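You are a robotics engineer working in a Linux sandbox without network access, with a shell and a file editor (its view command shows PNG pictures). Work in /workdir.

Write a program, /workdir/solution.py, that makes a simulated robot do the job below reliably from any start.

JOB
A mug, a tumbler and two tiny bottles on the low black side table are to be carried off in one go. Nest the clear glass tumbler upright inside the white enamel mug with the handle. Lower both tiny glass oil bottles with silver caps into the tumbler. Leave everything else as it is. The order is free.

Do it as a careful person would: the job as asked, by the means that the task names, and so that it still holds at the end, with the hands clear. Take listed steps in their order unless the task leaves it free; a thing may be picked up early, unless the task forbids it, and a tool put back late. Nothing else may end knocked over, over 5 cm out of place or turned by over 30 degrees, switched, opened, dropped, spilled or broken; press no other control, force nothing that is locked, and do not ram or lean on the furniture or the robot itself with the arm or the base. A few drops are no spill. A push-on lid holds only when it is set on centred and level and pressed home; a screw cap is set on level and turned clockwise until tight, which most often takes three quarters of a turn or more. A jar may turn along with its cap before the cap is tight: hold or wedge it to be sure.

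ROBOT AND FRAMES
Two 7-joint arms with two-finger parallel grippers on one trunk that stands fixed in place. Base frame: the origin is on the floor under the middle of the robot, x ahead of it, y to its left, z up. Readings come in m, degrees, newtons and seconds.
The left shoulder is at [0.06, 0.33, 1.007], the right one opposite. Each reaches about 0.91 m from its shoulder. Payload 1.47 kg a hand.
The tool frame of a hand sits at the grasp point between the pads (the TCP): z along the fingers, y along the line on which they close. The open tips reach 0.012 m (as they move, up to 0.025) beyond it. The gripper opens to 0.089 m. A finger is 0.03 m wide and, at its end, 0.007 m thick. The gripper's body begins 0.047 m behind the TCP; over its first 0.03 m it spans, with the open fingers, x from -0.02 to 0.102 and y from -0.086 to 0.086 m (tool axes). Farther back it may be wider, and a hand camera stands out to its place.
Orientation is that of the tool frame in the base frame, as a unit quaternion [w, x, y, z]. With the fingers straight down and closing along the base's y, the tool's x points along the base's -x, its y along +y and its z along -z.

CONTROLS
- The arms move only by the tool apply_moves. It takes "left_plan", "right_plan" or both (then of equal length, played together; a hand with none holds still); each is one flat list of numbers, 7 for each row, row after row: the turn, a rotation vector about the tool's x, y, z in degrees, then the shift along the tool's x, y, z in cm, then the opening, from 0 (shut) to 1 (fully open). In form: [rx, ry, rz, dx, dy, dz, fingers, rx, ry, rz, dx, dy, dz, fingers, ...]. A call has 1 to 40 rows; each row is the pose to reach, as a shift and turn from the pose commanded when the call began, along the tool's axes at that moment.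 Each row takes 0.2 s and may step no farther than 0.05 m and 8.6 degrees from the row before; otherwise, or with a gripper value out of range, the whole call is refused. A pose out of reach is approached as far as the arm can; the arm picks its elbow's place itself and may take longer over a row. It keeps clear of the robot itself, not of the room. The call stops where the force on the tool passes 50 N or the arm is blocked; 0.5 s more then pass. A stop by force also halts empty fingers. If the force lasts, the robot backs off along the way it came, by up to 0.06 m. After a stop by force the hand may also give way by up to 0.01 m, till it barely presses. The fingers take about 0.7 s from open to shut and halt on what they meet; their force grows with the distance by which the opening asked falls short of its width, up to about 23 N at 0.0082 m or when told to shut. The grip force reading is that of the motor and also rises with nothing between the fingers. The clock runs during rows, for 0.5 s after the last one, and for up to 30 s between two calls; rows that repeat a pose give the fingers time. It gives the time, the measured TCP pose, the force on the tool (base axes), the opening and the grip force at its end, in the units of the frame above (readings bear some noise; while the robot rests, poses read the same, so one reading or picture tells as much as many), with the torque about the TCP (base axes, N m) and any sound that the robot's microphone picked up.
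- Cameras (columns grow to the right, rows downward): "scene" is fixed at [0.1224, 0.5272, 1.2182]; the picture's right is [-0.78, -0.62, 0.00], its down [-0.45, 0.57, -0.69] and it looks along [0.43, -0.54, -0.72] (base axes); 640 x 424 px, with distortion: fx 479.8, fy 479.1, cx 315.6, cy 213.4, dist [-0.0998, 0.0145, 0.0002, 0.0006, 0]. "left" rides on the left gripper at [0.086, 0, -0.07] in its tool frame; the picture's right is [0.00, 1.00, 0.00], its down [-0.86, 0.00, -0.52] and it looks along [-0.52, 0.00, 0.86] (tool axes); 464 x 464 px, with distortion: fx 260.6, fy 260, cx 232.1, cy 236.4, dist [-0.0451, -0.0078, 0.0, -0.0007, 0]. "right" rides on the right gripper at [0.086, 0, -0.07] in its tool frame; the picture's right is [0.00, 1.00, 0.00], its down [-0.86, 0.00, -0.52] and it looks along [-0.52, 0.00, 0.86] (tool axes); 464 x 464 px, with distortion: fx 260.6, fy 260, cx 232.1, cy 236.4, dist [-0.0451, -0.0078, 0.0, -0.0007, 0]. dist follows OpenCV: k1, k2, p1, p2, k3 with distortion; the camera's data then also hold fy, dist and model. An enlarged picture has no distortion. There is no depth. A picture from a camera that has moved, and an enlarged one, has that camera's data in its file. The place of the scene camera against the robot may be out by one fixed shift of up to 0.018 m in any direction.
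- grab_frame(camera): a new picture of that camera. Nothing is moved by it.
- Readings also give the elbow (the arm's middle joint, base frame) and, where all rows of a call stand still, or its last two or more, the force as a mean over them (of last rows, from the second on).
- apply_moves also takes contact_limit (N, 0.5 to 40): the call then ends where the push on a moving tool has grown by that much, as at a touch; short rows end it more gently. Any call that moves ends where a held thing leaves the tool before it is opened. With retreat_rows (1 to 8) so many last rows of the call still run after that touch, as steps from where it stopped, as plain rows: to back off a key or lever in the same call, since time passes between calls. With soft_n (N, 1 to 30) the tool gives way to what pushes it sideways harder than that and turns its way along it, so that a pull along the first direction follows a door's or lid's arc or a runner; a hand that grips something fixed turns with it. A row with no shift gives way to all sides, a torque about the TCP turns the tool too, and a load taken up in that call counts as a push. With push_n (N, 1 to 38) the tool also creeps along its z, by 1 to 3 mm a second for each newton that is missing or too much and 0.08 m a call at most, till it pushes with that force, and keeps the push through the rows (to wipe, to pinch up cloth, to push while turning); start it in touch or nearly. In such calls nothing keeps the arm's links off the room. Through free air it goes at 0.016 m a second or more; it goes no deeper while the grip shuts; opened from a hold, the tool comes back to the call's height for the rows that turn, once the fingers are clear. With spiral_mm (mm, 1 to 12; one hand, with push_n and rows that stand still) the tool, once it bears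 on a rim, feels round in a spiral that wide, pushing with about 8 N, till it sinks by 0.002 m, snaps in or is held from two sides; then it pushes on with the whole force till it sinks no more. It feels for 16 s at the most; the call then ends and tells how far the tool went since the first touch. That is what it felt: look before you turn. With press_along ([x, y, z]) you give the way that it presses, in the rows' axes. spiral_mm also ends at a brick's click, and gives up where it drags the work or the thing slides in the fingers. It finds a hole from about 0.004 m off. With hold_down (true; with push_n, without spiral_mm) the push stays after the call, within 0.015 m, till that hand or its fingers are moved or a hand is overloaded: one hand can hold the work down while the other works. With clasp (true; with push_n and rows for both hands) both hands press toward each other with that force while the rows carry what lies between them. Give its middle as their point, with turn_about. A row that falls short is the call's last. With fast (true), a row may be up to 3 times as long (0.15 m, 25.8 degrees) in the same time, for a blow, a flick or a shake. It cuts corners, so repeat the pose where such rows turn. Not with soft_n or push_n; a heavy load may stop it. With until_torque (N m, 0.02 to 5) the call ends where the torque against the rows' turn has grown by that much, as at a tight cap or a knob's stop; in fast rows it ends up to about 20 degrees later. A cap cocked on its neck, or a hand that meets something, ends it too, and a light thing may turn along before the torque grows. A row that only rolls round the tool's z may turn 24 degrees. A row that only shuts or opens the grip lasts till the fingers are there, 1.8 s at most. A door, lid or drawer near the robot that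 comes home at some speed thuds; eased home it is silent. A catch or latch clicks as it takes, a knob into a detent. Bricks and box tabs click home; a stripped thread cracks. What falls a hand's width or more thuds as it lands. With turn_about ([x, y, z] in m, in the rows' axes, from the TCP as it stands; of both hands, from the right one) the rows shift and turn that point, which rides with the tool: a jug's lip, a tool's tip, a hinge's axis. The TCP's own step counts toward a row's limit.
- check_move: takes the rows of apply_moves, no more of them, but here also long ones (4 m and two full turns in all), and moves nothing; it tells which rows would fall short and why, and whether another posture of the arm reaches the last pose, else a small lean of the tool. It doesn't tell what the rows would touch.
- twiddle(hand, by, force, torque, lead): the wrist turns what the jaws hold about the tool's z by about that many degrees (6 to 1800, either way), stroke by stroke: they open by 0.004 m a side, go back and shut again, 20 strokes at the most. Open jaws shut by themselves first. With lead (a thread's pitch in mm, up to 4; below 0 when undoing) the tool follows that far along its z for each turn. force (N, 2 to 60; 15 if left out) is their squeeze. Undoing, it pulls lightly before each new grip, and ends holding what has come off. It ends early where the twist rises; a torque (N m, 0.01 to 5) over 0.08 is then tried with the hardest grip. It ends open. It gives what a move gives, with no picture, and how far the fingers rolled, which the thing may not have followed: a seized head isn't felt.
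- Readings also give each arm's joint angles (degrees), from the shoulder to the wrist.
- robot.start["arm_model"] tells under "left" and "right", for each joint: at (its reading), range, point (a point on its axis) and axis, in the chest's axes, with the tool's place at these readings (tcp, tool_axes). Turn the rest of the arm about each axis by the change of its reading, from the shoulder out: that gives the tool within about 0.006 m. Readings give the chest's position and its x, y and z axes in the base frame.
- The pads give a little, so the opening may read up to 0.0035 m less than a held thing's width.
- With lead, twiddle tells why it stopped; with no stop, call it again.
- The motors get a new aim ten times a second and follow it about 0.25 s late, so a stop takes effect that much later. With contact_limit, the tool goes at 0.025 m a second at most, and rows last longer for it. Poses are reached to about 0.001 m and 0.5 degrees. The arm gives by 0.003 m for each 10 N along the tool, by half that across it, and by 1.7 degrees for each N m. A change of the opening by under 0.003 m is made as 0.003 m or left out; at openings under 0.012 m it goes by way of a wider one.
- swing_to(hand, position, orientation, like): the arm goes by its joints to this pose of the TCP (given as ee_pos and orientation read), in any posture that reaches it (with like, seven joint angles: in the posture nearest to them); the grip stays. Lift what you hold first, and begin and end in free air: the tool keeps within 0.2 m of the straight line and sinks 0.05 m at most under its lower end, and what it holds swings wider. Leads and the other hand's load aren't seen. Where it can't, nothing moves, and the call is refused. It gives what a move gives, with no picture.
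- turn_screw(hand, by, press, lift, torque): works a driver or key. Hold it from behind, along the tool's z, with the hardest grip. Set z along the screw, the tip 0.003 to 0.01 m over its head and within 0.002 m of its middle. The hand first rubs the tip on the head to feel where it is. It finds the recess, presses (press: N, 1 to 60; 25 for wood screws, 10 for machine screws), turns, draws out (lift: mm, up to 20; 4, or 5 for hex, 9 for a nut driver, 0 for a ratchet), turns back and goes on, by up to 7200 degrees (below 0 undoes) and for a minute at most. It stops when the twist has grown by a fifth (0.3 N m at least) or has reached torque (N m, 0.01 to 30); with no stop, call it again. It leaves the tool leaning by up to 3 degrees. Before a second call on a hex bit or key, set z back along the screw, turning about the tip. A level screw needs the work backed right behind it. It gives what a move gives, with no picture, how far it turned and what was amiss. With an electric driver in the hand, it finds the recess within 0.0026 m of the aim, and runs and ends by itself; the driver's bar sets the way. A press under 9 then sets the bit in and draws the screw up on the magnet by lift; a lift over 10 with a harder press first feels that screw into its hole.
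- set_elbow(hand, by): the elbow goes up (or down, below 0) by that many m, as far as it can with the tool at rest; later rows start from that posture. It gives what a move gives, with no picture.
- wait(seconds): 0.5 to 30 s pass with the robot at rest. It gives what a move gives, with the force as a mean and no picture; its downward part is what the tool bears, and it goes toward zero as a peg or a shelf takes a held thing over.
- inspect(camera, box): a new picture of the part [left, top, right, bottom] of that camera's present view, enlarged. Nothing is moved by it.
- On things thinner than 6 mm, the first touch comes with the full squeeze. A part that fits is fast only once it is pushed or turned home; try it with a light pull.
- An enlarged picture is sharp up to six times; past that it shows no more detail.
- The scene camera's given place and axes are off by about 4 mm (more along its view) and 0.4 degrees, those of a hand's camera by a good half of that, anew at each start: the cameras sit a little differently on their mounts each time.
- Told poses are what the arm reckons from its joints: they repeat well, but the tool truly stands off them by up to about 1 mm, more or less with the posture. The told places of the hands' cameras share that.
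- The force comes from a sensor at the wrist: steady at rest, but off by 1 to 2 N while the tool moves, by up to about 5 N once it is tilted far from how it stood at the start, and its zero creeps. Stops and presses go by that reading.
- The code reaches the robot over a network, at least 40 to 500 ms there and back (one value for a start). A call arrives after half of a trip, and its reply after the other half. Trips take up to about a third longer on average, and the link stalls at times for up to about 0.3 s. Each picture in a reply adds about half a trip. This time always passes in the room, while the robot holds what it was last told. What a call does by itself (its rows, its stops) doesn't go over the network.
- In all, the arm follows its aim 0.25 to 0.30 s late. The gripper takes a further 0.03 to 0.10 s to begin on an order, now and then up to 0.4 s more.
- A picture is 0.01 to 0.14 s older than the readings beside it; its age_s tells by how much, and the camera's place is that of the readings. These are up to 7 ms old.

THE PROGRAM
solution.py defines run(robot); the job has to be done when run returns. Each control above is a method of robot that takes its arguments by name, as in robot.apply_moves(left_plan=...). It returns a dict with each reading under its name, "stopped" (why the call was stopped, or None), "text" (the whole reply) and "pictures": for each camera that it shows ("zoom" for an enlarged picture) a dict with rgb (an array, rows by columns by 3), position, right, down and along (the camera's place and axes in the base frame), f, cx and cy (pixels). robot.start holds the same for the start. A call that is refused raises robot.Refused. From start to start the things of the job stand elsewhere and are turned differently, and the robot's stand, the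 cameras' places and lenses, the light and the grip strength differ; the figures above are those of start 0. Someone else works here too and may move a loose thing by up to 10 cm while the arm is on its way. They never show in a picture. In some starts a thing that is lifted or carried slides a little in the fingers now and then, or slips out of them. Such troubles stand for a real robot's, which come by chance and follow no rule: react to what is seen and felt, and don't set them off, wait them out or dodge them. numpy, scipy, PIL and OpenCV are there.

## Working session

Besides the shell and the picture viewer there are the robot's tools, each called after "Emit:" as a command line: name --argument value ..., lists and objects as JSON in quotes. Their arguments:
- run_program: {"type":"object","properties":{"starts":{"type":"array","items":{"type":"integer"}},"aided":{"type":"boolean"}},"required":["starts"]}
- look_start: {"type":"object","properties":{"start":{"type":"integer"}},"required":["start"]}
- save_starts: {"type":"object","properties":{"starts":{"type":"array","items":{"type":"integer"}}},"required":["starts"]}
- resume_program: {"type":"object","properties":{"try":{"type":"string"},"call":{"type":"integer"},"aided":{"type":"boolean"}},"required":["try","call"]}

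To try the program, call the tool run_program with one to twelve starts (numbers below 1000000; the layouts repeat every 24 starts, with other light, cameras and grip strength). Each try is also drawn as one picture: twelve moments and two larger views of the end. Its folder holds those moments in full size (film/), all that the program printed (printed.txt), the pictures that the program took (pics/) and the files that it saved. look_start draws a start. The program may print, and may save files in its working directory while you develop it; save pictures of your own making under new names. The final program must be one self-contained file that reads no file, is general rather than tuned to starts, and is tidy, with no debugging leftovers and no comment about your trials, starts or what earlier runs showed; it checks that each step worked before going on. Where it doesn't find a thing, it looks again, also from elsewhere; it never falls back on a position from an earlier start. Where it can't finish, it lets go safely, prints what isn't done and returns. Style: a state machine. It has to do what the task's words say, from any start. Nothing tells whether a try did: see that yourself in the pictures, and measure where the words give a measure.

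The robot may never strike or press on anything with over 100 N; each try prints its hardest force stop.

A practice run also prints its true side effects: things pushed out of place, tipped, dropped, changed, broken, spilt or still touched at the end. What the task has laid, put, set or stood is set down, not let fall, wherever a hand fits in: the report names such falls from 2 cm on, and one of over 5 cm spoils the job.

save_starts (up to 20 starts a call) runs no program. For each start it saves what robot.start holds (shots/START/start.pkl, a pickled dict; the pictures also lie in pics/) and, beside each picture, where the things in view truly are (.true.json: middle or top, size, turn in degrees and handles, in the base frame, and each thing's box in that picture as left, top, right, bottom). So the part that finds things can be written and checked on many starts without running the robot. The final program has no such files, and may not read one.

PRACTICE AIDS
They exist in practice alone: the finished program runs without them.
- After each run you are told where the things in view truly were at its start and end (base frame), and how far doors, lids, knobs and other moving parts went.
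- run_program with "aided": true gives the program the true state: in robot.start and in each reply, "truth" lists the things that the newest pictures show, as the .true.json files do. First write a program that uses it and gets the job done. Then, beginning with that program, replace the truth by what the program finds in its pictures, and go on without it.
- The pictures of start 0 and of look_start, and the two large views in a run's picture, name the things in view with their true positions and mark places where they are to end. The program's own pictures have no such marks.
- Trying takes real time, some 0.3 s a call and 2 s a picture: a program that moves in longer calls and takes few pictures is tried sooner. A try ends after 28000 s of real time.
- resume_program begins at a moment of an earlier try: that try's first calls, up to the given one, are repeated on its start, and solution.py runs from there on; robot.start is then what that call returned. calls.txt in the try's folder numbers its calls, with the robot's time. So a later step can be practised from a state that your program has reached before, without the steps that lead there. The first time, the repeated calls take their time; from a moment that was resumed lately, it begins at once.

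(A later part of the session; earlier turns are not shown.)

Emit:
run_program --starts '[268,265,267,269,281,272,275,282,276,287]'

```text
start 268: the program ran to its end; ended at 501 s after 369 calls; force stops 0; side effects: none; picture: runs/032_start268/film.png
truly, at the start (base frame, m): tumbler middle [0.396, 0.044, 0.496], turned 147.0 degrees; enamel mug middle [0.456, 0.294, 0.49], turned 135.0 degrees; small oil bottle middle [0.682, -0.117, 0.461], turned -135.0 degrees; small oil bottle middle [0.665, -0.078, 0.47], turned -135.0 degrees; mixer channel one fader middle [0.711, -0.24, 0.786], slid to 0.045 (shut 0.0, open 0.06); mixer channel two fader middle [0.731, -0.26, 0.786], slid to 0.045 (shut 0.0, open 0.06); mixer channel three fader middle [0.72, -0.31, 0.773], slid to -0.0 (shut 0.0, open 0.06); mixer channel one mute key middle [0.74, -0.212, 0.793], slid to -0.0 (shut 0.0, open 0.002); mixer channel four fader middle [0.739, -0.329, 0.773], slid to -0.0 (shut 0.0, open 0.06); mixer channel two mute key middle [0.76, -0.231, 0.793], slid to -0.0 (shut 0.0, open 0.002); mixer channel one pan knob middle [0.759, -0.193, 0.81], turned to -0.0 degrees (shut -135.0, open 135.0); mixer channel two pan knob middle [0.778, -0.212, 0.81], turned to -0.0 degrees (shut -135.0, open 135.0); mixer channel five fader middle [0.759, -0.349, 0.773], slid to -0.0 (shut 0.0, open 0.06); mixer channel one bass knob middle [0.782, -0.17, 0.82], turned to -0.0 degrees (shut -135.0, open 135.0); mixer channel two bass knob middle [0.801, -0.189, 0.82], turned to -0.0 degrees (shut -135.0, open 135.0); mixer channel six fader middle [0.778, -0.368, 0.773], slid to -0.0 (shut 0.0, open 0.06)
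truly, at the end (base frame, m): tumbler middle [0.465, 0.283, 0.517], turned 136.0 degrees; enamel mug middle [0.455, 0.293, 0.49], turned 136.0 degrees; small oil bottle middle [0.483, 0.277, 0.495], turned -104.0 degrees; small oil bottle middle [0.449, 0.286, 0.503], turned -30.0 degrees; floor lamp middle [0.276, 0.474, 0.904], turned -45.0 degrees; oil bottle cap middle [0.449, 0.286, 0.528], turned -30.0 degrees
truly, parts that move: mixer channel one fader slides from 0 (shut) to 60 (open) mm: 45 at the start, 45 to 45 on the way, 45 at the end; mixer channel two fader slides from 0 (shut) to 60 (open) mm: 45 at the start, 45 to 45 on the way, 45 at the end; mixer channel three fader slides from 0 (shut) to 60 (open) mm: -0 at the start, -0 to -0 on the way, -0 at the end; mixer channel one mute key slides from 0 (shut) to 2 (open) mm: -0 at the start, -0 to -0 on the way, -0 at the end; mixer channel four fader slides from 0 (shut) to 60 (open) mm: -0 at the start, -0 to -0 on the way, -0 at the end; mixer channel two mute key slides from 0 (shut) to 2 (open) mm: -0 at the start, -0 to -0 on the way, -0 at the end; mixer channel one pan knob turns from -135 (shut) to 135 (open) degrees: -0 at the start, -0 to -0 on the way, -0 at the end; mixer channel two pan knob turns from -135 (shut) to 135 (open) degrees: -0 at the start, -0 to -0 on the way, -0 at the end
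grip: the short bottle slipped out of the fingers
The tumbler is nested in the mug and both bottles are in the tumbler.

start 265: the program ran to its end; ended at 371 s after 230 calls; force stops 0; side effects: none; picture: runs/032_start265/film.png
truly, at the start (base frame, m): tumbler middle [0.397, 0.197, 0.496], turned 56.0 degrees; enamel mug middle [0.421, 0.47, 0.49], turned 135.0 degrees; small oil bottle middle [0.647, 0.06, 0.461], turned -135.0 degrees; small oil bottle middle [0.629, 0.099, 0.47], turned -135.0 degrees; mixer channel one fader middle [0.676, -0.064, 0.786], slid to 0.045 (shut 0.0, open 0.06); floor lamp middle [0.24, 0.651, 0.904], turned -45.0 degrees; mixer channel two fader middle [0.695, -0.083, 0.786], slid to 0.045 (shut 0.0, open 0.06); mixer channel one pan knob middle [0.723, -0.016, 0.81], turned to -0.0 degrees (shut -135.0, open 135.0); mixer channel three fader middle [0.684, -0.133, 0.773], slid to -0.0 (shut 0.0, open 0.06); mixer channel two pan knob middle [0.743, -0.036, 0.81], turned to -0.0 degrees (shut -135.0, open 135.0); mixer channel one bass knob middle [0.747, 0.007, 0.82], turned to -0.0 degrees (shut -135.0, open 135.0); mixer channel four fader middle [0.704, -0.152, 0.773], slid to -0.0 (shut 0.0, open 0.06); mixer channel two bass knob middle [0.766, -0.012, 0.82], turned to -0.0 degrees (shut -135.0, open 135.0); mixer channel three pan knob middle [0.762, -0.055, 0.81], turned to -0.0 degrees (shut -135.0, open 135.0); mixer channel one mid knob middle [0.77, 0.03, 0.83], turned to -0.0 degrees (shut -135.0, open 135.0); mixer channel five fader middle [0.723, -0.172, 0.773], slid to -0.0 (shut 0.0, open 0.06)
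truly, at the end (base frame, m): tumbler middle [0.432, 0.464, 0.518], turned 60.0 degrees; enamel mug middle [0.421, 0.474, 0.49], turned 137.0 degrees; small oil bottle middle [0.442, 0.477, 0.495], turned -48.0 degrees; small oil bottle middle [0.421, 0.451, 0.504], turned -102.0 degrees; floor lamp middle [0.24, 0.651, 0.904], turned -45.0 degrees; oil bottle cap middle [0.421, 0.451, 0.529], turned -102.0 degrees
truly, parts that move: mixer channel one fader slides from 0 (shut) to 60 (open) mm: 45 at the start, 45 to 45 on the way, 45 at the end; mixer channel two fader slides from 0 (shut) to 60 (open) mm: 45 at the start, 45 to 45 on the way, 45 at the end; mixer channel one pan knob turns from -135 (shut) to 135 (open) degrees: -0 at the start, -0 to -0 on the way, -0 at the end; mixer channel three fader slides from 0 (shut) to 60 (open) mm: -0 at the start, -0 to -0 on the way, -0 at the end; mixer channel two pan knob turns from -135 (shut) to 135 (open) degrees: -0 at the start, -0 to -0 on the way, -0 at the end; mixer channel one bass knob turns from -135 (shut) to 135 (open) degrees: -0 at the start, -0 to -0 on the way, -0 at the end; mixer channel four fader slides from 0 (shut) to 60 (open) mm: -0 at the start, -0 to -0 on the way, -0 at the end; mixer channel two bass knob turns from -135 (shut) to 135 (open) degrees: -0 at the start, -0 to -0 on the way, -0 at the end
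The tumbler is nested in the mug and both bottles are in the tumbler.

start 267: the program ran to its end; ended at 404 s after 264 calls; force stops 0; side effects: none; picture: runs/032_start267/film.png
truly, at the start (base frame, m): tumbler middle [0.42, 0.013, 0.496], turned -56.0 degrees; enamel mug middle [0.527, 0.223, 0.49], turned 135.0 degrees; small oil bottle middle [0.753, -0.187, 0.461], turned -135.0 degrees; small oil bottle middle [0.735, -0.148, 0.47], turned -135.0 degrees; floor lamp middle [0.346, 0.403, 0.904], turned -45.0 degrees; phone handset middle [0.764, 0.108, 0.586], turned -47.0 degrees; mixer channel one mid knob middle [0.876, -0.217, 0.83], turned to -0.0 degrees (shut -135.0, open 135.0); hand cream tube middle [0.613, -0.089, 0.553], turned -75.0 degrees; wire head massager middle [0.797, -0.111, 0.585], turned -135.0 degrees; mixer channel one treble knob middle [0.899, -0.194, 0.841], turned to -0.0 degrees (shut -135.0, open 135.0); bag of cashews middle [0.705, 0.243, 0.503]; oil bottle cap middle [0.735, -0.148, 0.495], turned -135.0 degrees; oil bottle cap middle [0.753, -0.187, 0.475], turned -135.0 degrees; drive case lid middle [0.71, 0.244, 0.485], turned to -0.0 degrees (shut 0.0, open 110.0); desk phone messages key middle [0.833, 0.073, 0.584], slid to -0.0 (shut 0.0, open 0.002); handset cord middle [0.653, 0.125, 0.462]
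truly, at the end (base frame, m): tumbler middle [0.537, 0.213, 0.518], turned -43.0 degrees; enamel mug middle [0.526, 0.223, 0.49], turned 137.0 degrees; small oil bottle middle [0.536, 0.229, 0.495], turned -24.0 degrees; small oil bottle middle [0.536, 0.196, 0.504], turned -120.0 degrees; floor lamp middle [0.346, 0.403, 0.904], turned -45.0 degrees
truly, parts that move: mixer channel one mid knob turns from -135 (shut) to 135 (open) degrees: -0 at the start, -0 to -0 on the way, -0 at the end; mixer channel one treble knob turns from -135 (shut) to 135 (open) degrees: -0 at the start, -0 to -0 on the way, -0 at the end; drive case lid turns from 0 (shut) to 110 (open) degrees: -0 at the start, -0 to -0 on the way, -0 at the end; desk phone messages key slides from 0 (shut) to 2 (open) mm: -0 at the start, -0 to -0 on the way, -0 at the end; mixer channel one cue knob turns from -135 (shut) to 135 (open) degrees: -135 at the start, -135 to -135 on the way, -135 at the end; mixer channel two cue knob turns from -135 (shut) to 135 (open) degrees: -135 at the start, -135 to -135 on the way, -135 at the end; mixer channel three cue knob turns from -135 (shut) to 135 (open) degrees: -135 at the start, -135 to -135 on the way, -135 at the end; mixer channel two treble knob turns from -135 (shut) to 135 (open) degrees: -0 at the start, -0 to -0 on the way, -0 at the end
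The tumbler is nested in the mug and both bottles are in the tumbler.

start 269: the program ran to its end; ended at 957 s after 494 calls; force stops 0; side effects: none; picture: runs/032_start269/film.png
truly, at the start (base frame, m): tumbler middle [0.486, 0.156, 0.496], turned -80.0 degrees; enamel mug middle [0.421, 0.329, 0.49], turned 135.0 degrees; small oil bottle middle [0.647, -0.081, 0.461], turned -135.0 degrees; small oil bottle middle [0.629, -0.042, 0.47], turned -135.0 degrees; mixer channel one fader middle [0.676, -0.205, 0.786], slid to 0.045 (shut 0.0, open 0.06); mixer channel one mute key middle [0.705, -0.176, 0.793], slid to -0.0 (shut 0.0, open 0.002); mixer channel one pan knob middle [0.723, -0.158, 0.81], turned to -0.0 degrees (shut -135.0, open 135.0); mixer channel two fader middle [0.695, -0.224, 0.786], slid to 0.045 (shut 0.0, open 0.06); mixer channel two mute key middle [0.724, -0.196, 0.793], slid to -0.0 (shut 0.0, open 0.002); mixer channel one bass knob middle [0.747, -0.134, 0.82], turned to -0.0 degrees (shut -135.0, open 135.0); mixer channel two pan knob middle [0.743, -0.177, 0.81], turned to -0.0 degrees (shut -135.0, open 135.0); mixer channel three fader middle [0.684, -0.274, 0.773], slid to -0.0 (shut 0.0, open 0.06); mixer channel one mid knob middle [0.77, -0.111, 0.83], turned to -0.0 degrees (shut -135.0, open 135.0); mixer channel two bass knob middle [0.766, -0.154, 0.82], turned to -0.0 degrees (shut -135.0, open 135.0); mixer channel three mute key middle [0.744, -0.215, 0.793], slid to -0.0 (shut 0.0, open 0.002); wire head massager middle [0.691, -0.005, 0.585], turned -135.0 degrees
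truly, at the end (base frame, m): tumbler middle [0.43, 0.318, 0.518], turned -66.0 degrees; enamel mug middle [0.418, 0.328, 0.49], turned 139.0 degrees; small oil bottle middle [0.43, 0.298, 0.496], turned 0.0 degrees; small oil bottle middle [0.434, 0.331, 0.504], turned -120.0 degrees; floor lamp middle [0.24, 0.509, 0.904], turned -45.0 degrees; oil bottle cap middle [0.434, 0.331, 0.529], turned -120.0 degrees; wall calendar middle [0.698, 0.41, 1.22], its own corners [[0.501, 0.609, 0.777], [0.897, 0.213, 0.777], [0.896, 0.212, 1.662], [0.5, 0.608, 1.662]], 3% lying open; mixer channel three fader middle [0.684, -0.274, 0.773], slid to -0.0 (shut 0.0, open 0.06)
truly, parts that move: mixer channel one fader slides from 0 (shut) to 60 (open) mm: 45 at the start, 45 to 45 on the way, 45 at the end; mixer channel one mute key slides from 0 (shut) to 2 (open) mm: -0 at the start, -0 to -0 on the way, -0 at the end; mixer channel one pan knob turns from -135 (shut) to 135 (open) degrees: -0 at the start, -0 to -0 on the way, -0 at the end; mixer channel two fader slides from 0 (shut) to 60 (open) mm: 45 at the start, 45 to 45 on the way, 45 at the end; mixer channel two mute key slides from 0 (shut) to 2 (open) mm: -0 at the start, -0 to -0 on the way, -0 at the end; mixer channel one bass knob turns from -135 (shut) to 135 (open) degrees: -0 at the start, -0 to -0 on the way, -0 at the end; mixer channel two pan knob turns from -135 (shut) to 135 (open) degrees: -0 at the start, -0 to -0 on the way, -0 at the end; mixer channel three fader slides from 0 (shut) to 60 (open) mm: -0 at the start, -0 to -0 on the way, -0 at the end
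grip: the short bottle slipped out of the fingers
grip: the short bottle slipped out of the fingers
search: the short bottle is not seen
search: the short bottle is not seen
search: the short bottle is not seen
The tumbler is nested in the mug and both bottles are in the tumbler.

start 281: the program ran to its end; ended at 379 s after 247 calls; force stops 0; side effects: none; picture: runs/032_start281/film.png
truly, at the start (base frame, m): tumbler middle [0.429, 0.3, 0.496], turned -32.0 degrees; enamel mug middle [0.385, 0.506, 0.49], turned 135.0 degrees; small oil bottle middle [0.612, 0.095, 0.461], turned -135.0 degrees; small oil bottle middle [0.594, 0.134, 0.47], turned -135.0 degrees; mixer channel one mute key middle [0.669, 0.0, 0.793], slid to -0.0 (shut 0.0, open 0.002); mixer channel one pan knob middle [0.688, 0.019, 0.81], turned to -0.0 degrees (shut -135.0, open 135.0); mixer channel one bass knob middle [0.711, 0.042, 0.82], turned to -0.0 degrees (shut -135.0, open 135.0); mixer channel two mute key middle [0.689, -0.019, 0.793], slid to -0.0 (shut 0.0, open 0.002); mixer channel two pan knob middle [0.707, 0.0, 0.81], turned to -0.0 degrees (shut -135.0, open 135.0); mixer channel one mid knob middle [0.735, 0.066, 0.83], turned to -0.0 degrees (shut -135.0, open 135.0); mixer channel two bass knob middle [0.731, 0.023, 0.82], turned to -0.0 degrees (shut -135.0, open 135.0); mixer channel three mute key middle [0.708, -0.038, 0.793], slid to -0.0 (shut 0.0, open 0.002); mixer channel three pan knob middle [0.727, -0.02, 0.81], turned to -0.0 degrees (shut -135.0, open 135.0); mixer channel three fader middle [0.649, -0.098, 0.773], slid to -0.0 (shut 0.0, open 0.06); mixer channel three bass knob middle [0.75, 0.003, 0.82], turned to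 -0.0 degrees (shut -135.0, open 135.0); mixer channel four pan knob middle [0.746, -0.039, 0.81], turned to -0.0 degrees (shut -135.0, open 135.0)
truly, at the end (base frame, m): tumbler middle [0.396, 0.495, 0.518], turned -19.0 degrees; enamel mug middle [0.386, 0.505, 0.49], turned 135.0 degrees; small oil bottle middle [0.414, 0.494, 0.495], turned -139.0 degrees; small oil bottle middle [0.38, 0.494, 0.504], turned -45.0 degrees; floor lamp middle [0.205, 0.686, 0.904], turned -45.0 degrees; phone handset middle [0.623, 0.39, 0.586], turned -47.0 degrees; hand cream tube middle [0.472, 0.194, 0.553], turned -75.0 degrees
truly, parts that move: mixer channel one mute key slides from 0 (shut) to 2 (open) mm: -0 at the start, -0 to -0 on the way, -0 at the end; mixer channel one pan knob turns from -135 (shut) to 135 (open) degrees: -0 at the start, -0 to -0 on the way, -0 at the end; mixer channel one bass knob turns from -135 (shut) to 135 (open) degrees: -0 at the start, -0 to -0 on the way, -0 at the end; mixer channel two mute key slides from 0 (shut) to 2 (open) mm: -0 at the start, -0 to -0 on the way, -0 at the end; mixer channel two pan knob turns from -135 (shut) to 135 (open) degrees: -0 at the start, -0 to -0 on the way, -0 at the end; mixer channel one mid knob turns from -135 (shut) to 135 (open) degrees: -0 at the start, -0 to -0 on the way, -0 at the end; mixer channel two bass knob turns from -135 (shut) to 135 (open) degrees: -0 at the start, -0 to -0 on the way, -0 at the end; mixer channel three mute key slides from 0 (shut) to 2 (open) mm: -0 at the start, -0 to -0 on the way, -0 at the end
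The tumbler is nested in the mug and both bottles are in the tumbler.

start 272: the program ran to its end; ended at 471 s after 288 calls; force stops 0; side effects: none; picture: runs/032_start272/film.png
truly, at the start (base frame, m): tumbler middle [0.53, 0.212, 0.496], turned -31.0 degrees; enamel mug middle [0.491, 0.4, 0.49], turned 135.0 degrees; small oil bottle middle [0.718, -0.01, 0.461], turned -135.0 degrees; small oil bottle middle [0.7, 0.028, 0.47], turned -135.0 degrees; mixer channel one fader middle [0.747, -0.134, 0.786], slid to 0.045 (shut 0.0, open 0.06); mixer channel two fader middle [0.766, -0.154, 0.786], slid to 0.045 (shut 0.0, open 0.06); mixer channel three fader middle [0.755, -0.204, 0.773], slid to -0.0 (shut 0.0, open 0.06); mixer channel one pan knob middle [0.794, -0.087, 0.81], turned to -0.0 degrees (shut -135.0, open 135.0); mixer channel two pan knob middle [0.813, -0.106, 0.81], turned to -0.0 degrees (shut -135.0, open 135.0); mixer channel four fader middle [0.775, -0.223, 0.773], slid to -0.0 (shut 0.0, open 0.06); hand cream tube middle [0.578, 0.088, 0.553], turned -75.0 degrees; floor lamp middle [0.311, 0.58, 0.904], turned -45.0 degrees; mixer channel three pan knob middle [0.833, -0.126, 0.81], turned to -0.0 degrees (shut -135.0, open 135.0); mixer channel five fader middle [0.794, -0.242, 0.773], slid to -0.0 (shut 0.0, open 0.06); wire head massager middle [0.762, 0.066, 0.585], turned -135.0 degrees; cable marker middle [0.424, 0.248, 0.452], turned -115.0 degrees
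truly, at the end (base frame, m): tumbler middle [0.503, 0.389, 0.518], turned 7.0 degrees; enamel mug middle [0.493, 0.399, 0.49], turned 135.0 degrees; small oil bottle middle [0.521, 0.394, 0.495], turned -151.0 degrees; small oil bottle middle [0.487, 0.381, 0.504], turned -120.0 degrees; floor lamp middle [0.311, 0.58, 0.904], turned -45.0 degrees; oil bottle cap middle [0.487, 0.381, 0.529], turned -120.0 degrees
truly, parts that move: mixer channel one fader slides from 0 (shut) to 60 (open) mm: 45 at the start, 45 to 45 on the way, 45 at the end; mixer channel two fader slides from 0 (shut) to 60 (open) mm: 45 at the start, 45 to 45 on the way, 45 at the end; mixer channel three fader slides from 0 (shut) to 60 (open) mm: -0 at the start, -0 to -0 on the way, -0 at the end; mixer channel one pan knob turns from -135 (shut) to 135 (open) degrees: -0 at the start, -0 to -0 on the way, -0 at the end; mixer channel two pan knob turns from -135 (shut) to 135 (open) degrees: -0 at the start, -0 to -0 on the way, -0 at the end; mixer channel four fader slides from 0 (shut) to 60 (open) mm: -0 at the start, -0 to -0 on the way, -0 at the end; mixer channel three pan knob turns from -135 (shut) to 135 (open) degrees: -0 at the start, -0 to -0 on the way, -0 at the end; mixer channel five fader slides from 0 (shut) to 60 (open) mm: -0 at the start, -0 to -0 on the way, -0 at the end
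The tumbler is nested in the mug and both bottles are in the tumbler.

start 275: the program ran to its end; ended at 487 s after 295 calls; force stops 0; side effects: none; picture: runs/032_start275/film.png
truly, at the start (base frame, m): tumbler middle [0.288, 0.153, 0.496], turned -48.0 degrees; enamel mug middle [0.35, 0.4, 0.49], turned 135.0 degrees; small oil bottle middle [0.576, -0.01, 0.461], turned -135.0 degrees; small oil bottle middle [0.559, 0.028, 0.47], turned -135.0 degrees; mixer channel one mute key middle [0.634, -0.106, 0.793], slid to -0.0 (shut 0.0, open 0.002); mixer channel one fader middle [0.605, -0.134, 0.786], slid to 0.045 (shut 0.0, open 0.06); mixer channel one pan knob middle [0.653, -0.087, 0.81], turned to -0.0 degrees (shut -135.0, open 135.0); mixer channel one bass knob middle [0.676, -0.064, 0.82], turned to -0.0 degrees (shut -135.0, open 135.0); mixer channel two mute key middle [0.653, -0.125, 0.793], slid to -0.0 (shut 0.0, open 0.002); mixer channel two fader middle [0.625, -0.154, 0.786], slid to 0.045 (shut 0.0, open 0.06); mixer channel two pan knob middle [0.672, -0.106, 0.81], turned to -0.0 degrees (shut -135.0, open 135.0); mixer channel two bass knob middle [0.695, -0.083, 0.82], turned to -0.0 degrees (shut -135.0, open 135.0); mixer channel one mid knob middle [0.699, -0.04, 0.83], turned to -0.0 degrees (shut -135.0, open 135.0); mixer channel three mute key middle [0.673, -0.144, 0.793], slid to -0.0 (shut 0.0, open 0.002); mixer channel three pan knob middle [0.691, -0.126, 0.81], turned to -0.0 degrees (shut -135.0, open 135.0); mixer channel two mid knob middle [0.719, -0.06, 0.83], turned to -0.0 degrees (shut -135.0, open 135.0)
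truly, at the end (base frame, m): tumbler middle [0.36, 0.389, 0.517], turned -45.0 degrees; enamel mug middle [0.349, 0.4, 0.49], turned 135.0 degrees; small oil bottle middle [0.36, 0.373, 0.494], turned -46.0 degrees; small oil bottle middle [0.36, 0.406, 0.503], turned -104.0 degrees; floor lamp middle [0.17, 0.58, 0.904], turned -45.0 degrees; wall calendar middle [0.628, 0.481, 1.22], its own corners [[0.431, 0.68, 0.777], [0.827, 0.284, 0.777], [0.826, 0.283, 1.662], [0.43, 0.679, 1.662]], 3% lying open; phone handset middle [0.587, 0.284, 0.586], turned -47.0 degrees; oil bottle cap middle [0.36, 0.406, 0.529], turned -104.0 degrees; mixer channel three fader middle [0.614, -0.204, 0.773], slid to -0.0 (shut 0.0, open 0.06); oil bottle cap middle [0.36, 0.373, 0.509], turned -46.0 degrees
truly, parts that move: mixer channel one mute key slides from 0 (shut) to 2 (open) mm: -0 at the start, -0 to -0 on the way, -0 at the end; mixer channel one fader slides from 0 (shut) to 60 (open) mm: 45 at the start, 45 to 45 on the way, 45 at the end; mixer channel one pan knob turns from -135 (shut) to 135 (open) degrees: -0 at the start, -0 to -0 on the way, -0 at the end; mixer channel one bass knob turns from -135 (shut) to 135 (open) degrees: -0 at the start, -0 to -0 on the way, -0 at the end; mixer channel two mute key slides from 0 (shut) to 2 (open) mm: -0 at the start, -0 to -0 on the way, -0 at the end; mixer channel two fader slides from 0 (shut) to 60 (open) mm: 45 at the start, 45 to 45 on the way, 45 at the end; mixer channel two pan knob turns from -135 (shut) to 135 (open) degrees: -0 at the start, -0 to -0 on the way, -0 at the end; mixer channel two bass knob turns from -135 (shut) to 135 (open) degrees: -0 at the start, -0 to -0 on the way, -0 at the end
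The tumbler is nested in the mug and both bottles are in the tumbler.

start 282: the program ran to its end; ended at 449 s after 313 calls; force stops 0; side effects: none; picture: runs/032_start282/film.png
truly, at the start (base frame, m): tumbler middle [0.323, 0.11, 0.496], turned 44.0 degrees; enamel mug middle [0.385, 0.364, 0.49], turned 135.0 degrees; small oil bottle middle [0.612, -0.046, 0.461], turned -135.0 degrees; small oil bottle middle [0.594, -0.007, 0.47], turned -135.0 degrees; mixer channel one fader middle [0.641, -0.17, 0.786], slid to 0.045 (shut 0.0, open 0.06); mixer channel one mute key middle [0.669, -0.141, 0.793], slid to -0.0 (shut 0.0, open 0.002); mixer channel one pan knob middle [0.688, -0.122, 0.81], turned to -0.0 degrees (shut -135.0, open 135.0); mixer channel two fader middle [0.66, -0.189, 0.786], slid to 0.045 (shut 0.0, open 0.06); mixer channel one bass knob middle [0.711, -0.099, 0.82], turned to -0.0 degrees (shut -135.0, open 135.0); mixer channel two mute key middle [0.689, -0.16, 0.793], slid to -0.0 (shut 0.0, open 0.002); mixer channel two pan knob middle [0.707, -0.142, 0.81], turned to -0.0 degrees (shut -135.0, open 135.0); mixer channel one mid knob middle [0.735, -0.076, 0.83], turned to -0.0 degrees (shut -135.0, open 135.0); mixer channel two bass knob middle [0.731, -0.118, 0.82], turned to -0.0 degrees (shut -135.0, open 135.0); mixer channel three fader middle [0.649, -0.239, 0.773], slid to -0.0 (shut 0.0, open 0.06); mixer channel three mute key middle [0.708, -0.18, 0.793], slid to -0.0 (shut 0.0, open 0.002); mixer channel one treble knob middle [0.758, -0.052, 0.841], turned to -0.0 degrees (shut -135.0, open 135.0)
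truly, at the end (base frame, m): tumbler middle [0.395, 0.352, 0.518], turned 82.0 degrees; enamel mug middle [0.384, 0.363, 0.49], turned 134.0 degrees; small oil bottle middle [0.394, 0.335, 0.495], turned -78.0 degrees; small oil bottle middle [0.394, 0.369, 0.504], turned -120.0 degrees; floor lamp middle [0.205, 0.545, 0.904], turned -45.0 degrees; oil bottle cap middle [0.394, 0.369, 0.529], turned -120.0 degrees; oil bottle cap middle [0.394, 0.335, 0.509], turned -78.0 degrees; phone handset middle [0.623, 0.249, 0.586], turned -47.0 degrees
truly, parts that move: mixer channel one fader slides from 0 (shut) to 60 (open) mm: 45 at the start, 45 to 45 on the way, 45 at the end; mixer channel one mute key slides from 0 (shut) to 2 (open) mm: -0 at the start, -0 to -0 on the way, -0 at the end; mixer channel one pan knob turns from -135 (shut) to 135 (open) degrees: -0 at the start, -0 to -0 on the way, -0 at the end; mixer channel two fader slides from 0 (shut) to 60 (open) mm: 45 at the start, 45 to 45 on the way, 45 at the end; mixer channel one bass knob turns from -135 (shut) to 135 (open) degrees: -0 at the start, -0 to -0 on the way, -0 at the end; mixer channel two mute key slides from 0 (shut) to 2 (open) mm: -0 at the start, -0 to -0 on the way, -0 at the end; mixer channel two pan knob turns from -135 (shut) to 135 (open) degrees: -0 at the start, -0 to -0 on the way, -0 at the end; mixer channel one mid knob turns from -135 (shut) to 135 (open) degrees: -0 at the start, -0 to -0 on the way, -0 at the end
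The tumbler is nested in the mug and both bottles are in the tumbler.

start 276: the program ran to its end; ended at 342 s after 235 calls; force stops 0; side effects: none; picture: runs/032_start276/film.png
truly, at the start (base frame, m): tumbler middle [0.495, 0.116, 0.496], turned -95.0 degrees; enamel mug middle [0.456, 0.294, 0.49], turned 135.0 degrees; small oil bottle middle [0.682, -0.117, 0.461], turned -135.0 degrees; small oil bottle middle [0.665, -0.078, 0.47], turned -135.0 degrees; mixer channel one fader middle [0.711, -0.24, 0.786], slid to 0.045 (shut 0.0, open 0.06); mixer channel one mute key middle [0.74, -0.212, 0.793], slid to -0.0 (shut 0.0, open 0.002); mixer channel one pan knob middle [0.759, -0.193, 0.81], turned to -0.0 degrees (shut -135.0, open 135.0); mixer channel two mute key middle [0.76, -0.231, 0.793], slid to -0.0 (shut 0.0, open 0.002); mixer channel one bass knob middle [0.782, -0.17, 0.82], turned to -0.0 degrees (shut -135.0, open 135.0); mixer channel two pan knob middle [0.778, -0.212, 0.81], turned to -0.0 degrees (shut -135.0, open 135.0); mixer channel three mute key middle [0.779, -0.25, 0.793], slid to -0.0 (shut 0.0, open 0.002); mixer channel two bass knob middle [0.801, -0.189, 0.82], turned to -0.0 degrees (shut -135.0, open 135.0); mixer channel three fader middle [0.72, -0.31, 0.773], slid to -0.0 (shut 0.0, open 0.06); mixer channel one mid knob middle [0.805, -0.146, 0.83], turned to -0.0 degrees (shut -135.0, open 135.0); mixer channel three pan knob middle [0.798, -0.232, 0.81], turned to -0.0 degrees (shut -135.0, open 135.0); mixer channel three bass knob middle [0.821, -0.209, 0.82], turned to -0.0 degrees (shut -135.0, open 135.0)
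truly, at the end (base frame, m): tumbler middle [0.467, 0.283, 0.518], turned -94.0 degrees; enamel mug middle [0.456, 0.293, 0.49], turned 137.0 degrees; small oil bottle middle [0.483, 0.279, 0.495], turned -78.0 degrees; small oil bottle middle [0.45, 0.286, 0.504], turned -14.0 degrees; floor lamp middle [0.276, 0.474, 0.904], turned -45.0 degrees; oil bottle cap middle [0.45, 0.286, 0.529], turned -14.0 degrees
truly, parts that move: mixer channel one fader slides from 0 (shut) to 60 (open) mm: 45 at the start, 45 to 45 on the way, 45 at the end; mixer channel one mute key slides from 0 (shut) to 2 (open) mm: -0 at the start, -0 to -0 on the way, -0 at the end; mixer channel one pan knob turns from -135 (shut) to 135 (open) degrees: -0 at the start, -0 to -0 on the way, -0 at the end; mixer channel two mute key slides from 0 (shut) to 2 (open) mm: -0 at the start, -0 to -0 on the way, -0 at the end; mixer channel one bass knob turns from -135 (shut) to 135 (open) degrees: -0 at the start, -0 to -0 on the way, -0 at the end; mixer channel two pan knob turns from -135 (shut) to 135 (open) degrees: -0 at the start, -0 to -0 on the way, -0 at the end; mixer channel three mute key slides from 0 (shut) to 2 (open) mm: -0 at the start, -0 to -0 on the way, -0 at the end; mixer channel two bass knob turns from -135 (shut) to 135 (open) degrees: -0 at the start, -0 to -0 on the way, -0 at the end
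The tumbler is nested in the mug and both bottles are in the tumbler.

start 287: the program ran to its end; ended at 348 s after 240 calls; force stops 0; side effects: none; picture: runs/032_start287/film.png
truly, at the start (base frame, m): tumbler middle [0.463, 0.069, 0.496], turned 61.0 degrees; enamel mug middle [0.456, 0.293, 0.49], turned 135.0 degrees; small oil bottle middle [0.682, -0.117, 0.461], turned -135.0 degrees; small oil bottle middle [0.665, -0.078, 0.47], turned -135.0 degrees; mixer channel one fader middle [0.711, -0.241, 0.786], slid to 0.045 (shut 0.0, open 0.06); mixer channel one mute key middle [0.74, -0.212, 0.793], slid to -0.0 (shut 0.0, open 0.002); mixer channel two fader middle [0.731, -0.26, 0.786], slid to 0.045 (shut 0.0, open 0.06); mixer channel one pan knob middle [0.759, -0.193, 0.81], turned to -0.0 degrees (shut -135.0, open 135.0); hand cream tube middle [0.543, -0.019, 0.553], turned -75.0 degrees; mixer channel two mute key middle [0.759, -0.231, 0.793], slid to -0.0 (shut 0.0, open 0.002); mixer channel three fader middle [0.72, -0.31, 0.773], slid to -0.0 (shut 0.0, open 0.06); wire head massager middle [0.726, -0.04, 0.585], turned -135.0 degrees; mixer channel one bass knob middle [0.782, -0.17, 0.82], turned to -0.0 degrees (shut -135.0, open 135.0); mixer channel two pan knob middle [0.778, -0.213, 0.81], turned to -0.0 degrees (shut -135.0, open 135.0); floor lamp middle [0.276, 0.474, 0.904], turned -45.0 degrees; mixer channel three mute key middle [0.779, -0.251, 0.793], slid to -0.0 (shut 0.0, open 0.002)
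truly, at the end (base frame, m): tumbler middle [0.468, 0.283, 0.518], turned 62.0 degrees; enamel mug middle [0.456, 0.293, 0.49], turned 139.0 degrees; small oil bottle middle [0.48, 0.297, 0.495], turned -24.0 degrees; small oil bottle middle [0.457, 0.27, 0.504], turned -149.0 degrees; floor lamp middle [0.276, 0.474, 0.904], turned -45.0 degrees; oil bottle cap middle [0.457, 0.27, 0.529], turned -149.0 degrees
truly, parts that move: mixer channel one fader slides from 0 (shut) to 60 (open) mm: 45 at the start, 45 to 45 on the way, 45 at the end; mixer channel one mute key slides from 0 (shut) to 2 (open) mm: -0 at the start, -0 to -0 on the way, -0 at the end; mixer channel two fader slides from 0 (shut) to 60 (open) mm: 45 at the start, 45 to 45 on the way, 45 at the end; mixer channel one pan knob turns from -135 (shut) to 135 (open) degrees: -0 at the start, -0 to -0 on the way, -0 at the end; mixer channel two mute key slides from 0 (shut) to 2 (open) mm: -0 at the start, -0 to -0 on the way, -0 at the end; mixer channel three fader slides from 0 (shut) to 60 (open) mm: -0 at the start, -0 to -0 on the way, -0 at the end; mixer channel one bass knob turns from -135 (shut) to 135 (open) degrees: -0 at the start, -0 to -0 on the way, -0 at the end; mixer channel two pan knob turns from -135 (shut) to 135 (open) degrees: -0 at the start, -0 to -0 on the way, -0 at the end
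The tumbler is nested in the mug and both bottles are in the tumbler.
```

View /workdir/runs/032_start269/film.png

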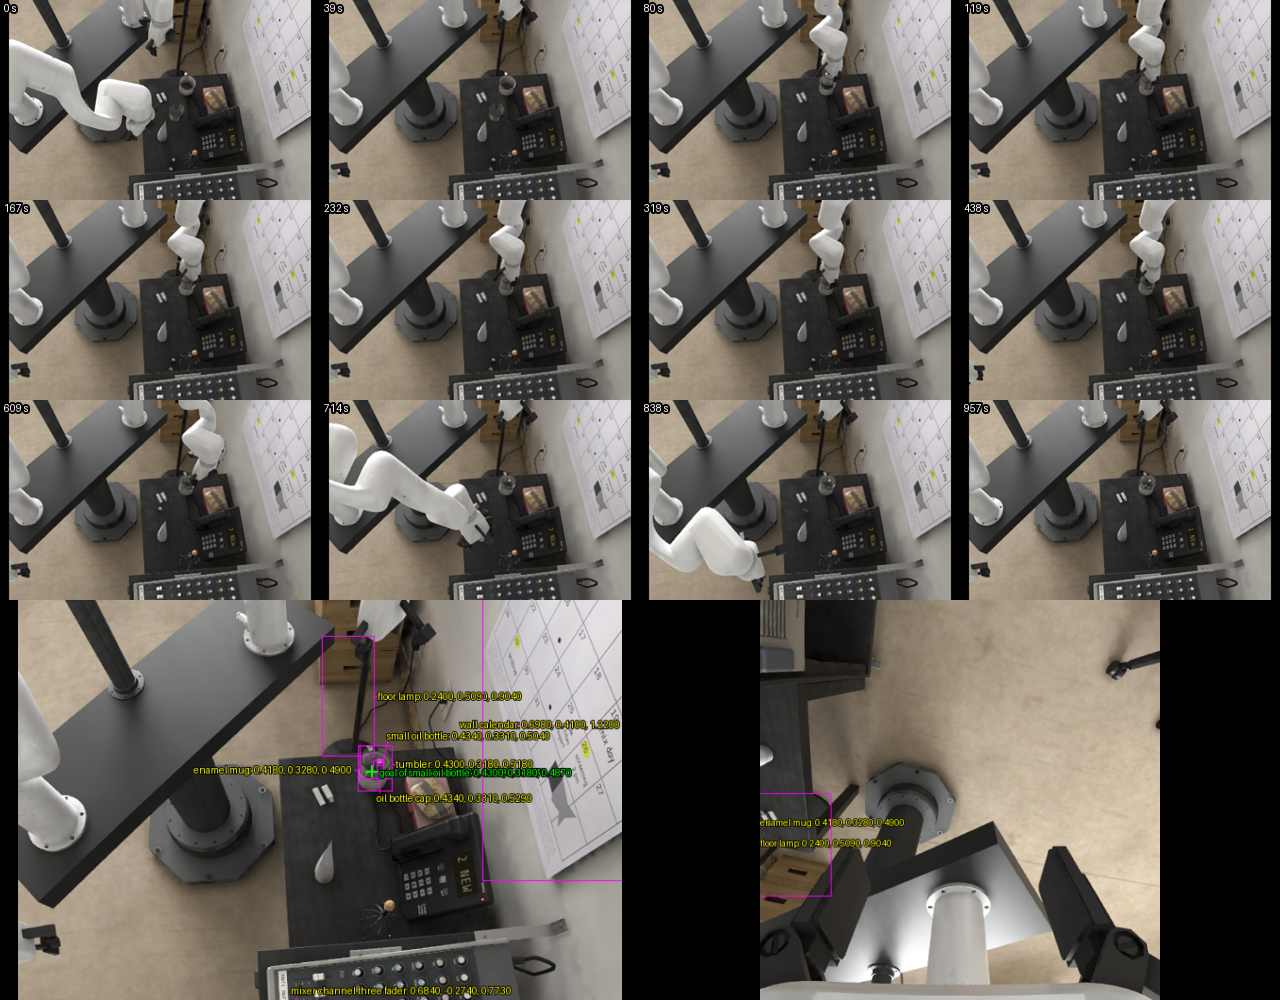

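View /workdir/runs/032_start268/film.png

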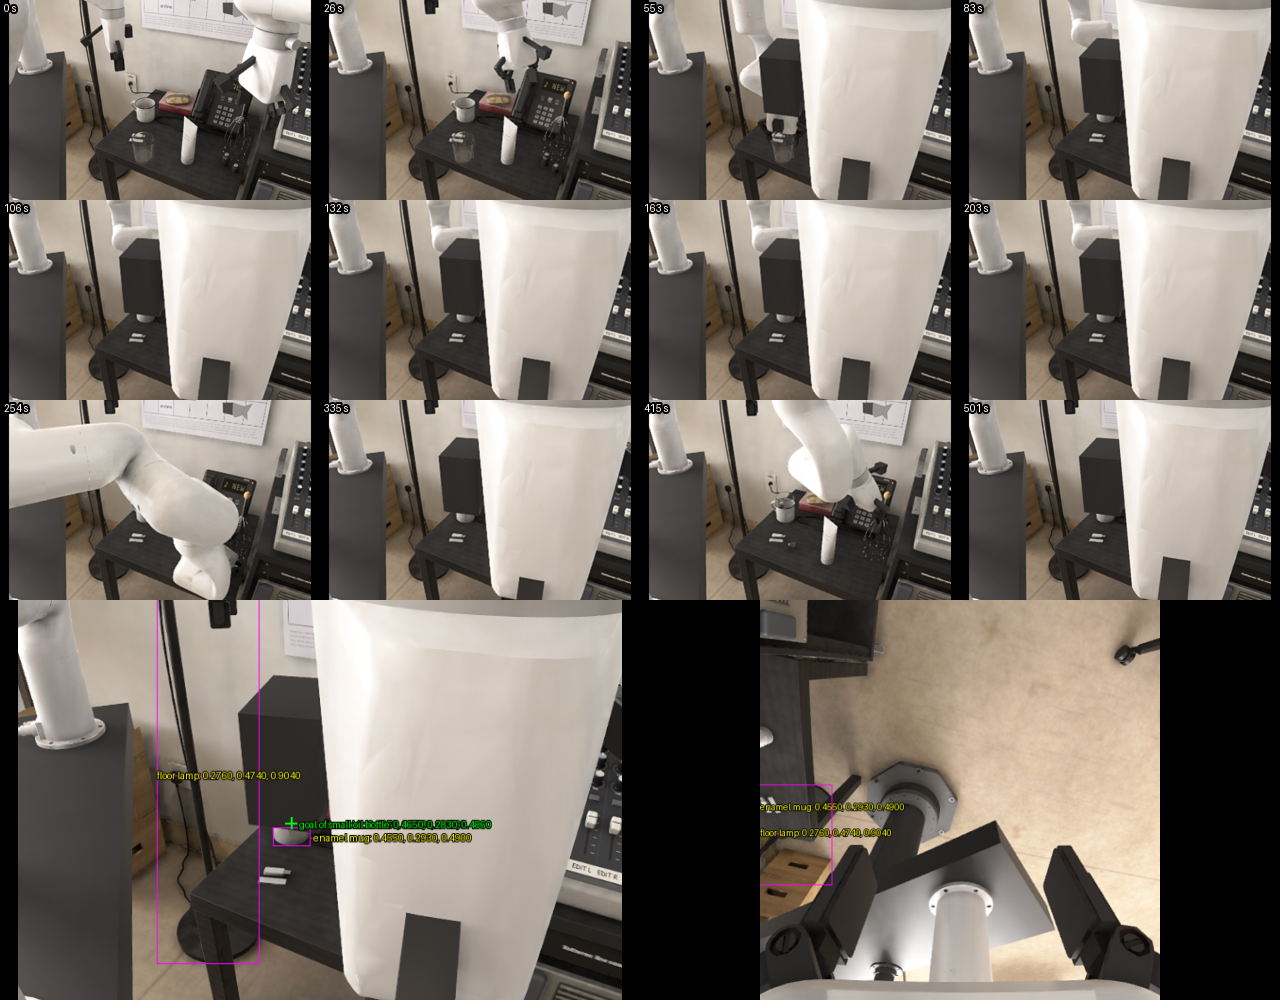

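```bash
cd /workdir; cp solution.py dev/solution_032.py; ls runs/032_start269 runs/032_start269/pics | head -150; grep -v -E "apply_moves|swing_to" runs/032_start269/calls.txt | tr '\n' ';' | cut -c1-3500
```

```text
runs/032_start269:
calls.txt
film
film.png
pics
printed.txt
solution.py

runs/032_start269/pics:
000_left.json
000_left.png
000_right.json
000_right.png
000_scene.json
000_scene.png
002_left.json
002_left.png
005_left.json
005_left.png
007_right.json
007_right.png
010_right.json
010_right.png
014_right.json
014_right.png
018_right.json
018_right.png
022_right.json
022_right.png
027_left.json
027_left.png
030_left.json
030_left.png
032_left.json
032_left.png
037_zoom.json
037_zoom.png
050_zoom.json
050_zoom.png
229_zoom.json
229_zoom.png
230_zoom.json
230_zoom.png
238_zoom.json
238_zoom.png
260_zoom.json
260_zoom.png
268_zoom.json
268_zoom.png
278_zoom.json
278_zoom.png
279_zoom.json
279_zoom.png
299_zoom.json
299_zoom.png
300_zoom.json
300_zoom.png
302_zoom.json
302_zoom.png
310_zoom.json
310_zoom.png
335_zoom.json
335_zoom.png
342_zoom.json
342_zoom.png
358_right.json
358_right.png
362_right.json
362_right.png
366_right.json
366_right.png
371_left.json
371_left.png
373_left.json
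373_left.png
376_left.json
376_left.png
378_zoom.json
378_zoom.png
379_zoom.json
379_zoom.png
382_zoom.json
382_zoom.png
385_zoom.json
385_zoom.png
401_right.json
401_right.png
403_right.json
403_right.png
406_right.json
406_right.png
411_left.json
411_left.png
414_left.json
414_left.png
417_left.json
417_left.png
419_zoom.json
419_zoom.png
420_zoom.json
420_zoom.png
422_zoom.json
422_zoom.png
423_zoom.json
423_zoom.png
425_zoom.json
425_zoom.png
430_right.json
430_right.png
434_right.json
434_right.png
437_right.json
437_right.png
441_left.json
441_left.png
444_left.json
444_left.png
446_left.json
446_left.png
448_zoom.json
448_zoom.png
449_zoom.json
449_zoom.png
452_zoom.json
452_zoom.png
453_zoom.json
453_zoom.png
456_zoom.json
456_zoom.png
461_right.json
461_right.png
465_right.json
465_right.png
468_right.json
468_right.png
474_left.json
474_left.png
476_left.json
476_left.png
478_left.json
478_left.png
480_zoom.json
480_zoom.png
481_zoom.json
481_zoom.png
483_zoom.json
483_zoom.png
484_zoom.json
484_zoom.png
486_zoom.json
2 2.3 s grab_frame;4 7.4 s grab_frame;6 10.6 s grab_frame;8 15.6 s grab_frame;11 23.4 s grab_frame;14 28.8 s grab_frame;17 34.4 s grab_frame;21 43.5 s grab_frame;23 48.0 s grab_frame;25 52.6 s grab_frame;28 63.5 s inspect;38 81.6 s inspect;193 328.6 s inspect;194 329.4 s inspect;201 345.9 s inspect;221 376.9 s inspect;228 395.2 s inspect;237 416.8 s inspect;238 417.5 s inspect;257 452.5 s inspect;258 453.3 s inspect;260 457.0 s inspect;267 475.1 s inspect;290 516.5 s inspect;297 531.1 s inspect;312 559.9 s grab_frame;316 568.9 s grab_frame;319 574.4 s grab_frame;324 585.6 s grab_frame;326 590.1 s grab_frame;329 595.8 s grab_frame;331 600.8 s inspect;332 601.5 s inspect;334 609.4 s inspect;337 618.4 s inspect;352 646.7 s grab_frame;354 649.9 s grab_frame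;357 656.6 s grab_frame;362 668.0 s grab_frame;365 674.8 s grab_frame;367 678.2 s grab_frame;369 685.0 s inspect;370 685.8 s inspect;372 689.2 s inspect;373 690.0 s inspect;375 694.0 s inspect;380 706.1 s grab_frame;383 714.8 s grab_frame;386 719.2 s grab_frame;390 728.9 s grab_frame;393 735.6 s grab_frame;395 739.3 s grab_frame;397 745.9 s inspect;398 746.7 s inspect;400 755.0 s inspect;401 755.7 s inspect;404 766.4 s inspect;409 778.2 s grab_frame;413 786.0 s grab_frame;416 791.7 s grab_frame;421 803.1 s grab_frame;423 807.5 s grab_frame;425 812.0 s grab_frame;427 820.5 s inspect;428 821.2 s inspect;430 823.8 s inspect;431 824.6 s inspect;433 828.5 s inspect;439 842.8 s grab_frame;443 850.5 s grab_frame;446 856.3 s grab_frame;450 866.0 s grab_frame;452 870.5 s grab_frame;455 877.0 s grab_frame;457 884.1 s inspect;458 884.9 s inspect;460 892.8 s inspect;461 893.5 s inspect;464 905.1 s inspect;467 910.0 s inspect;477 929.1 s inspect;478 929.9 s inspect;488 947.9 s inspect;489 948.6 s inspect;491 952.1 s inspect;492 952.8 s inspect;
```

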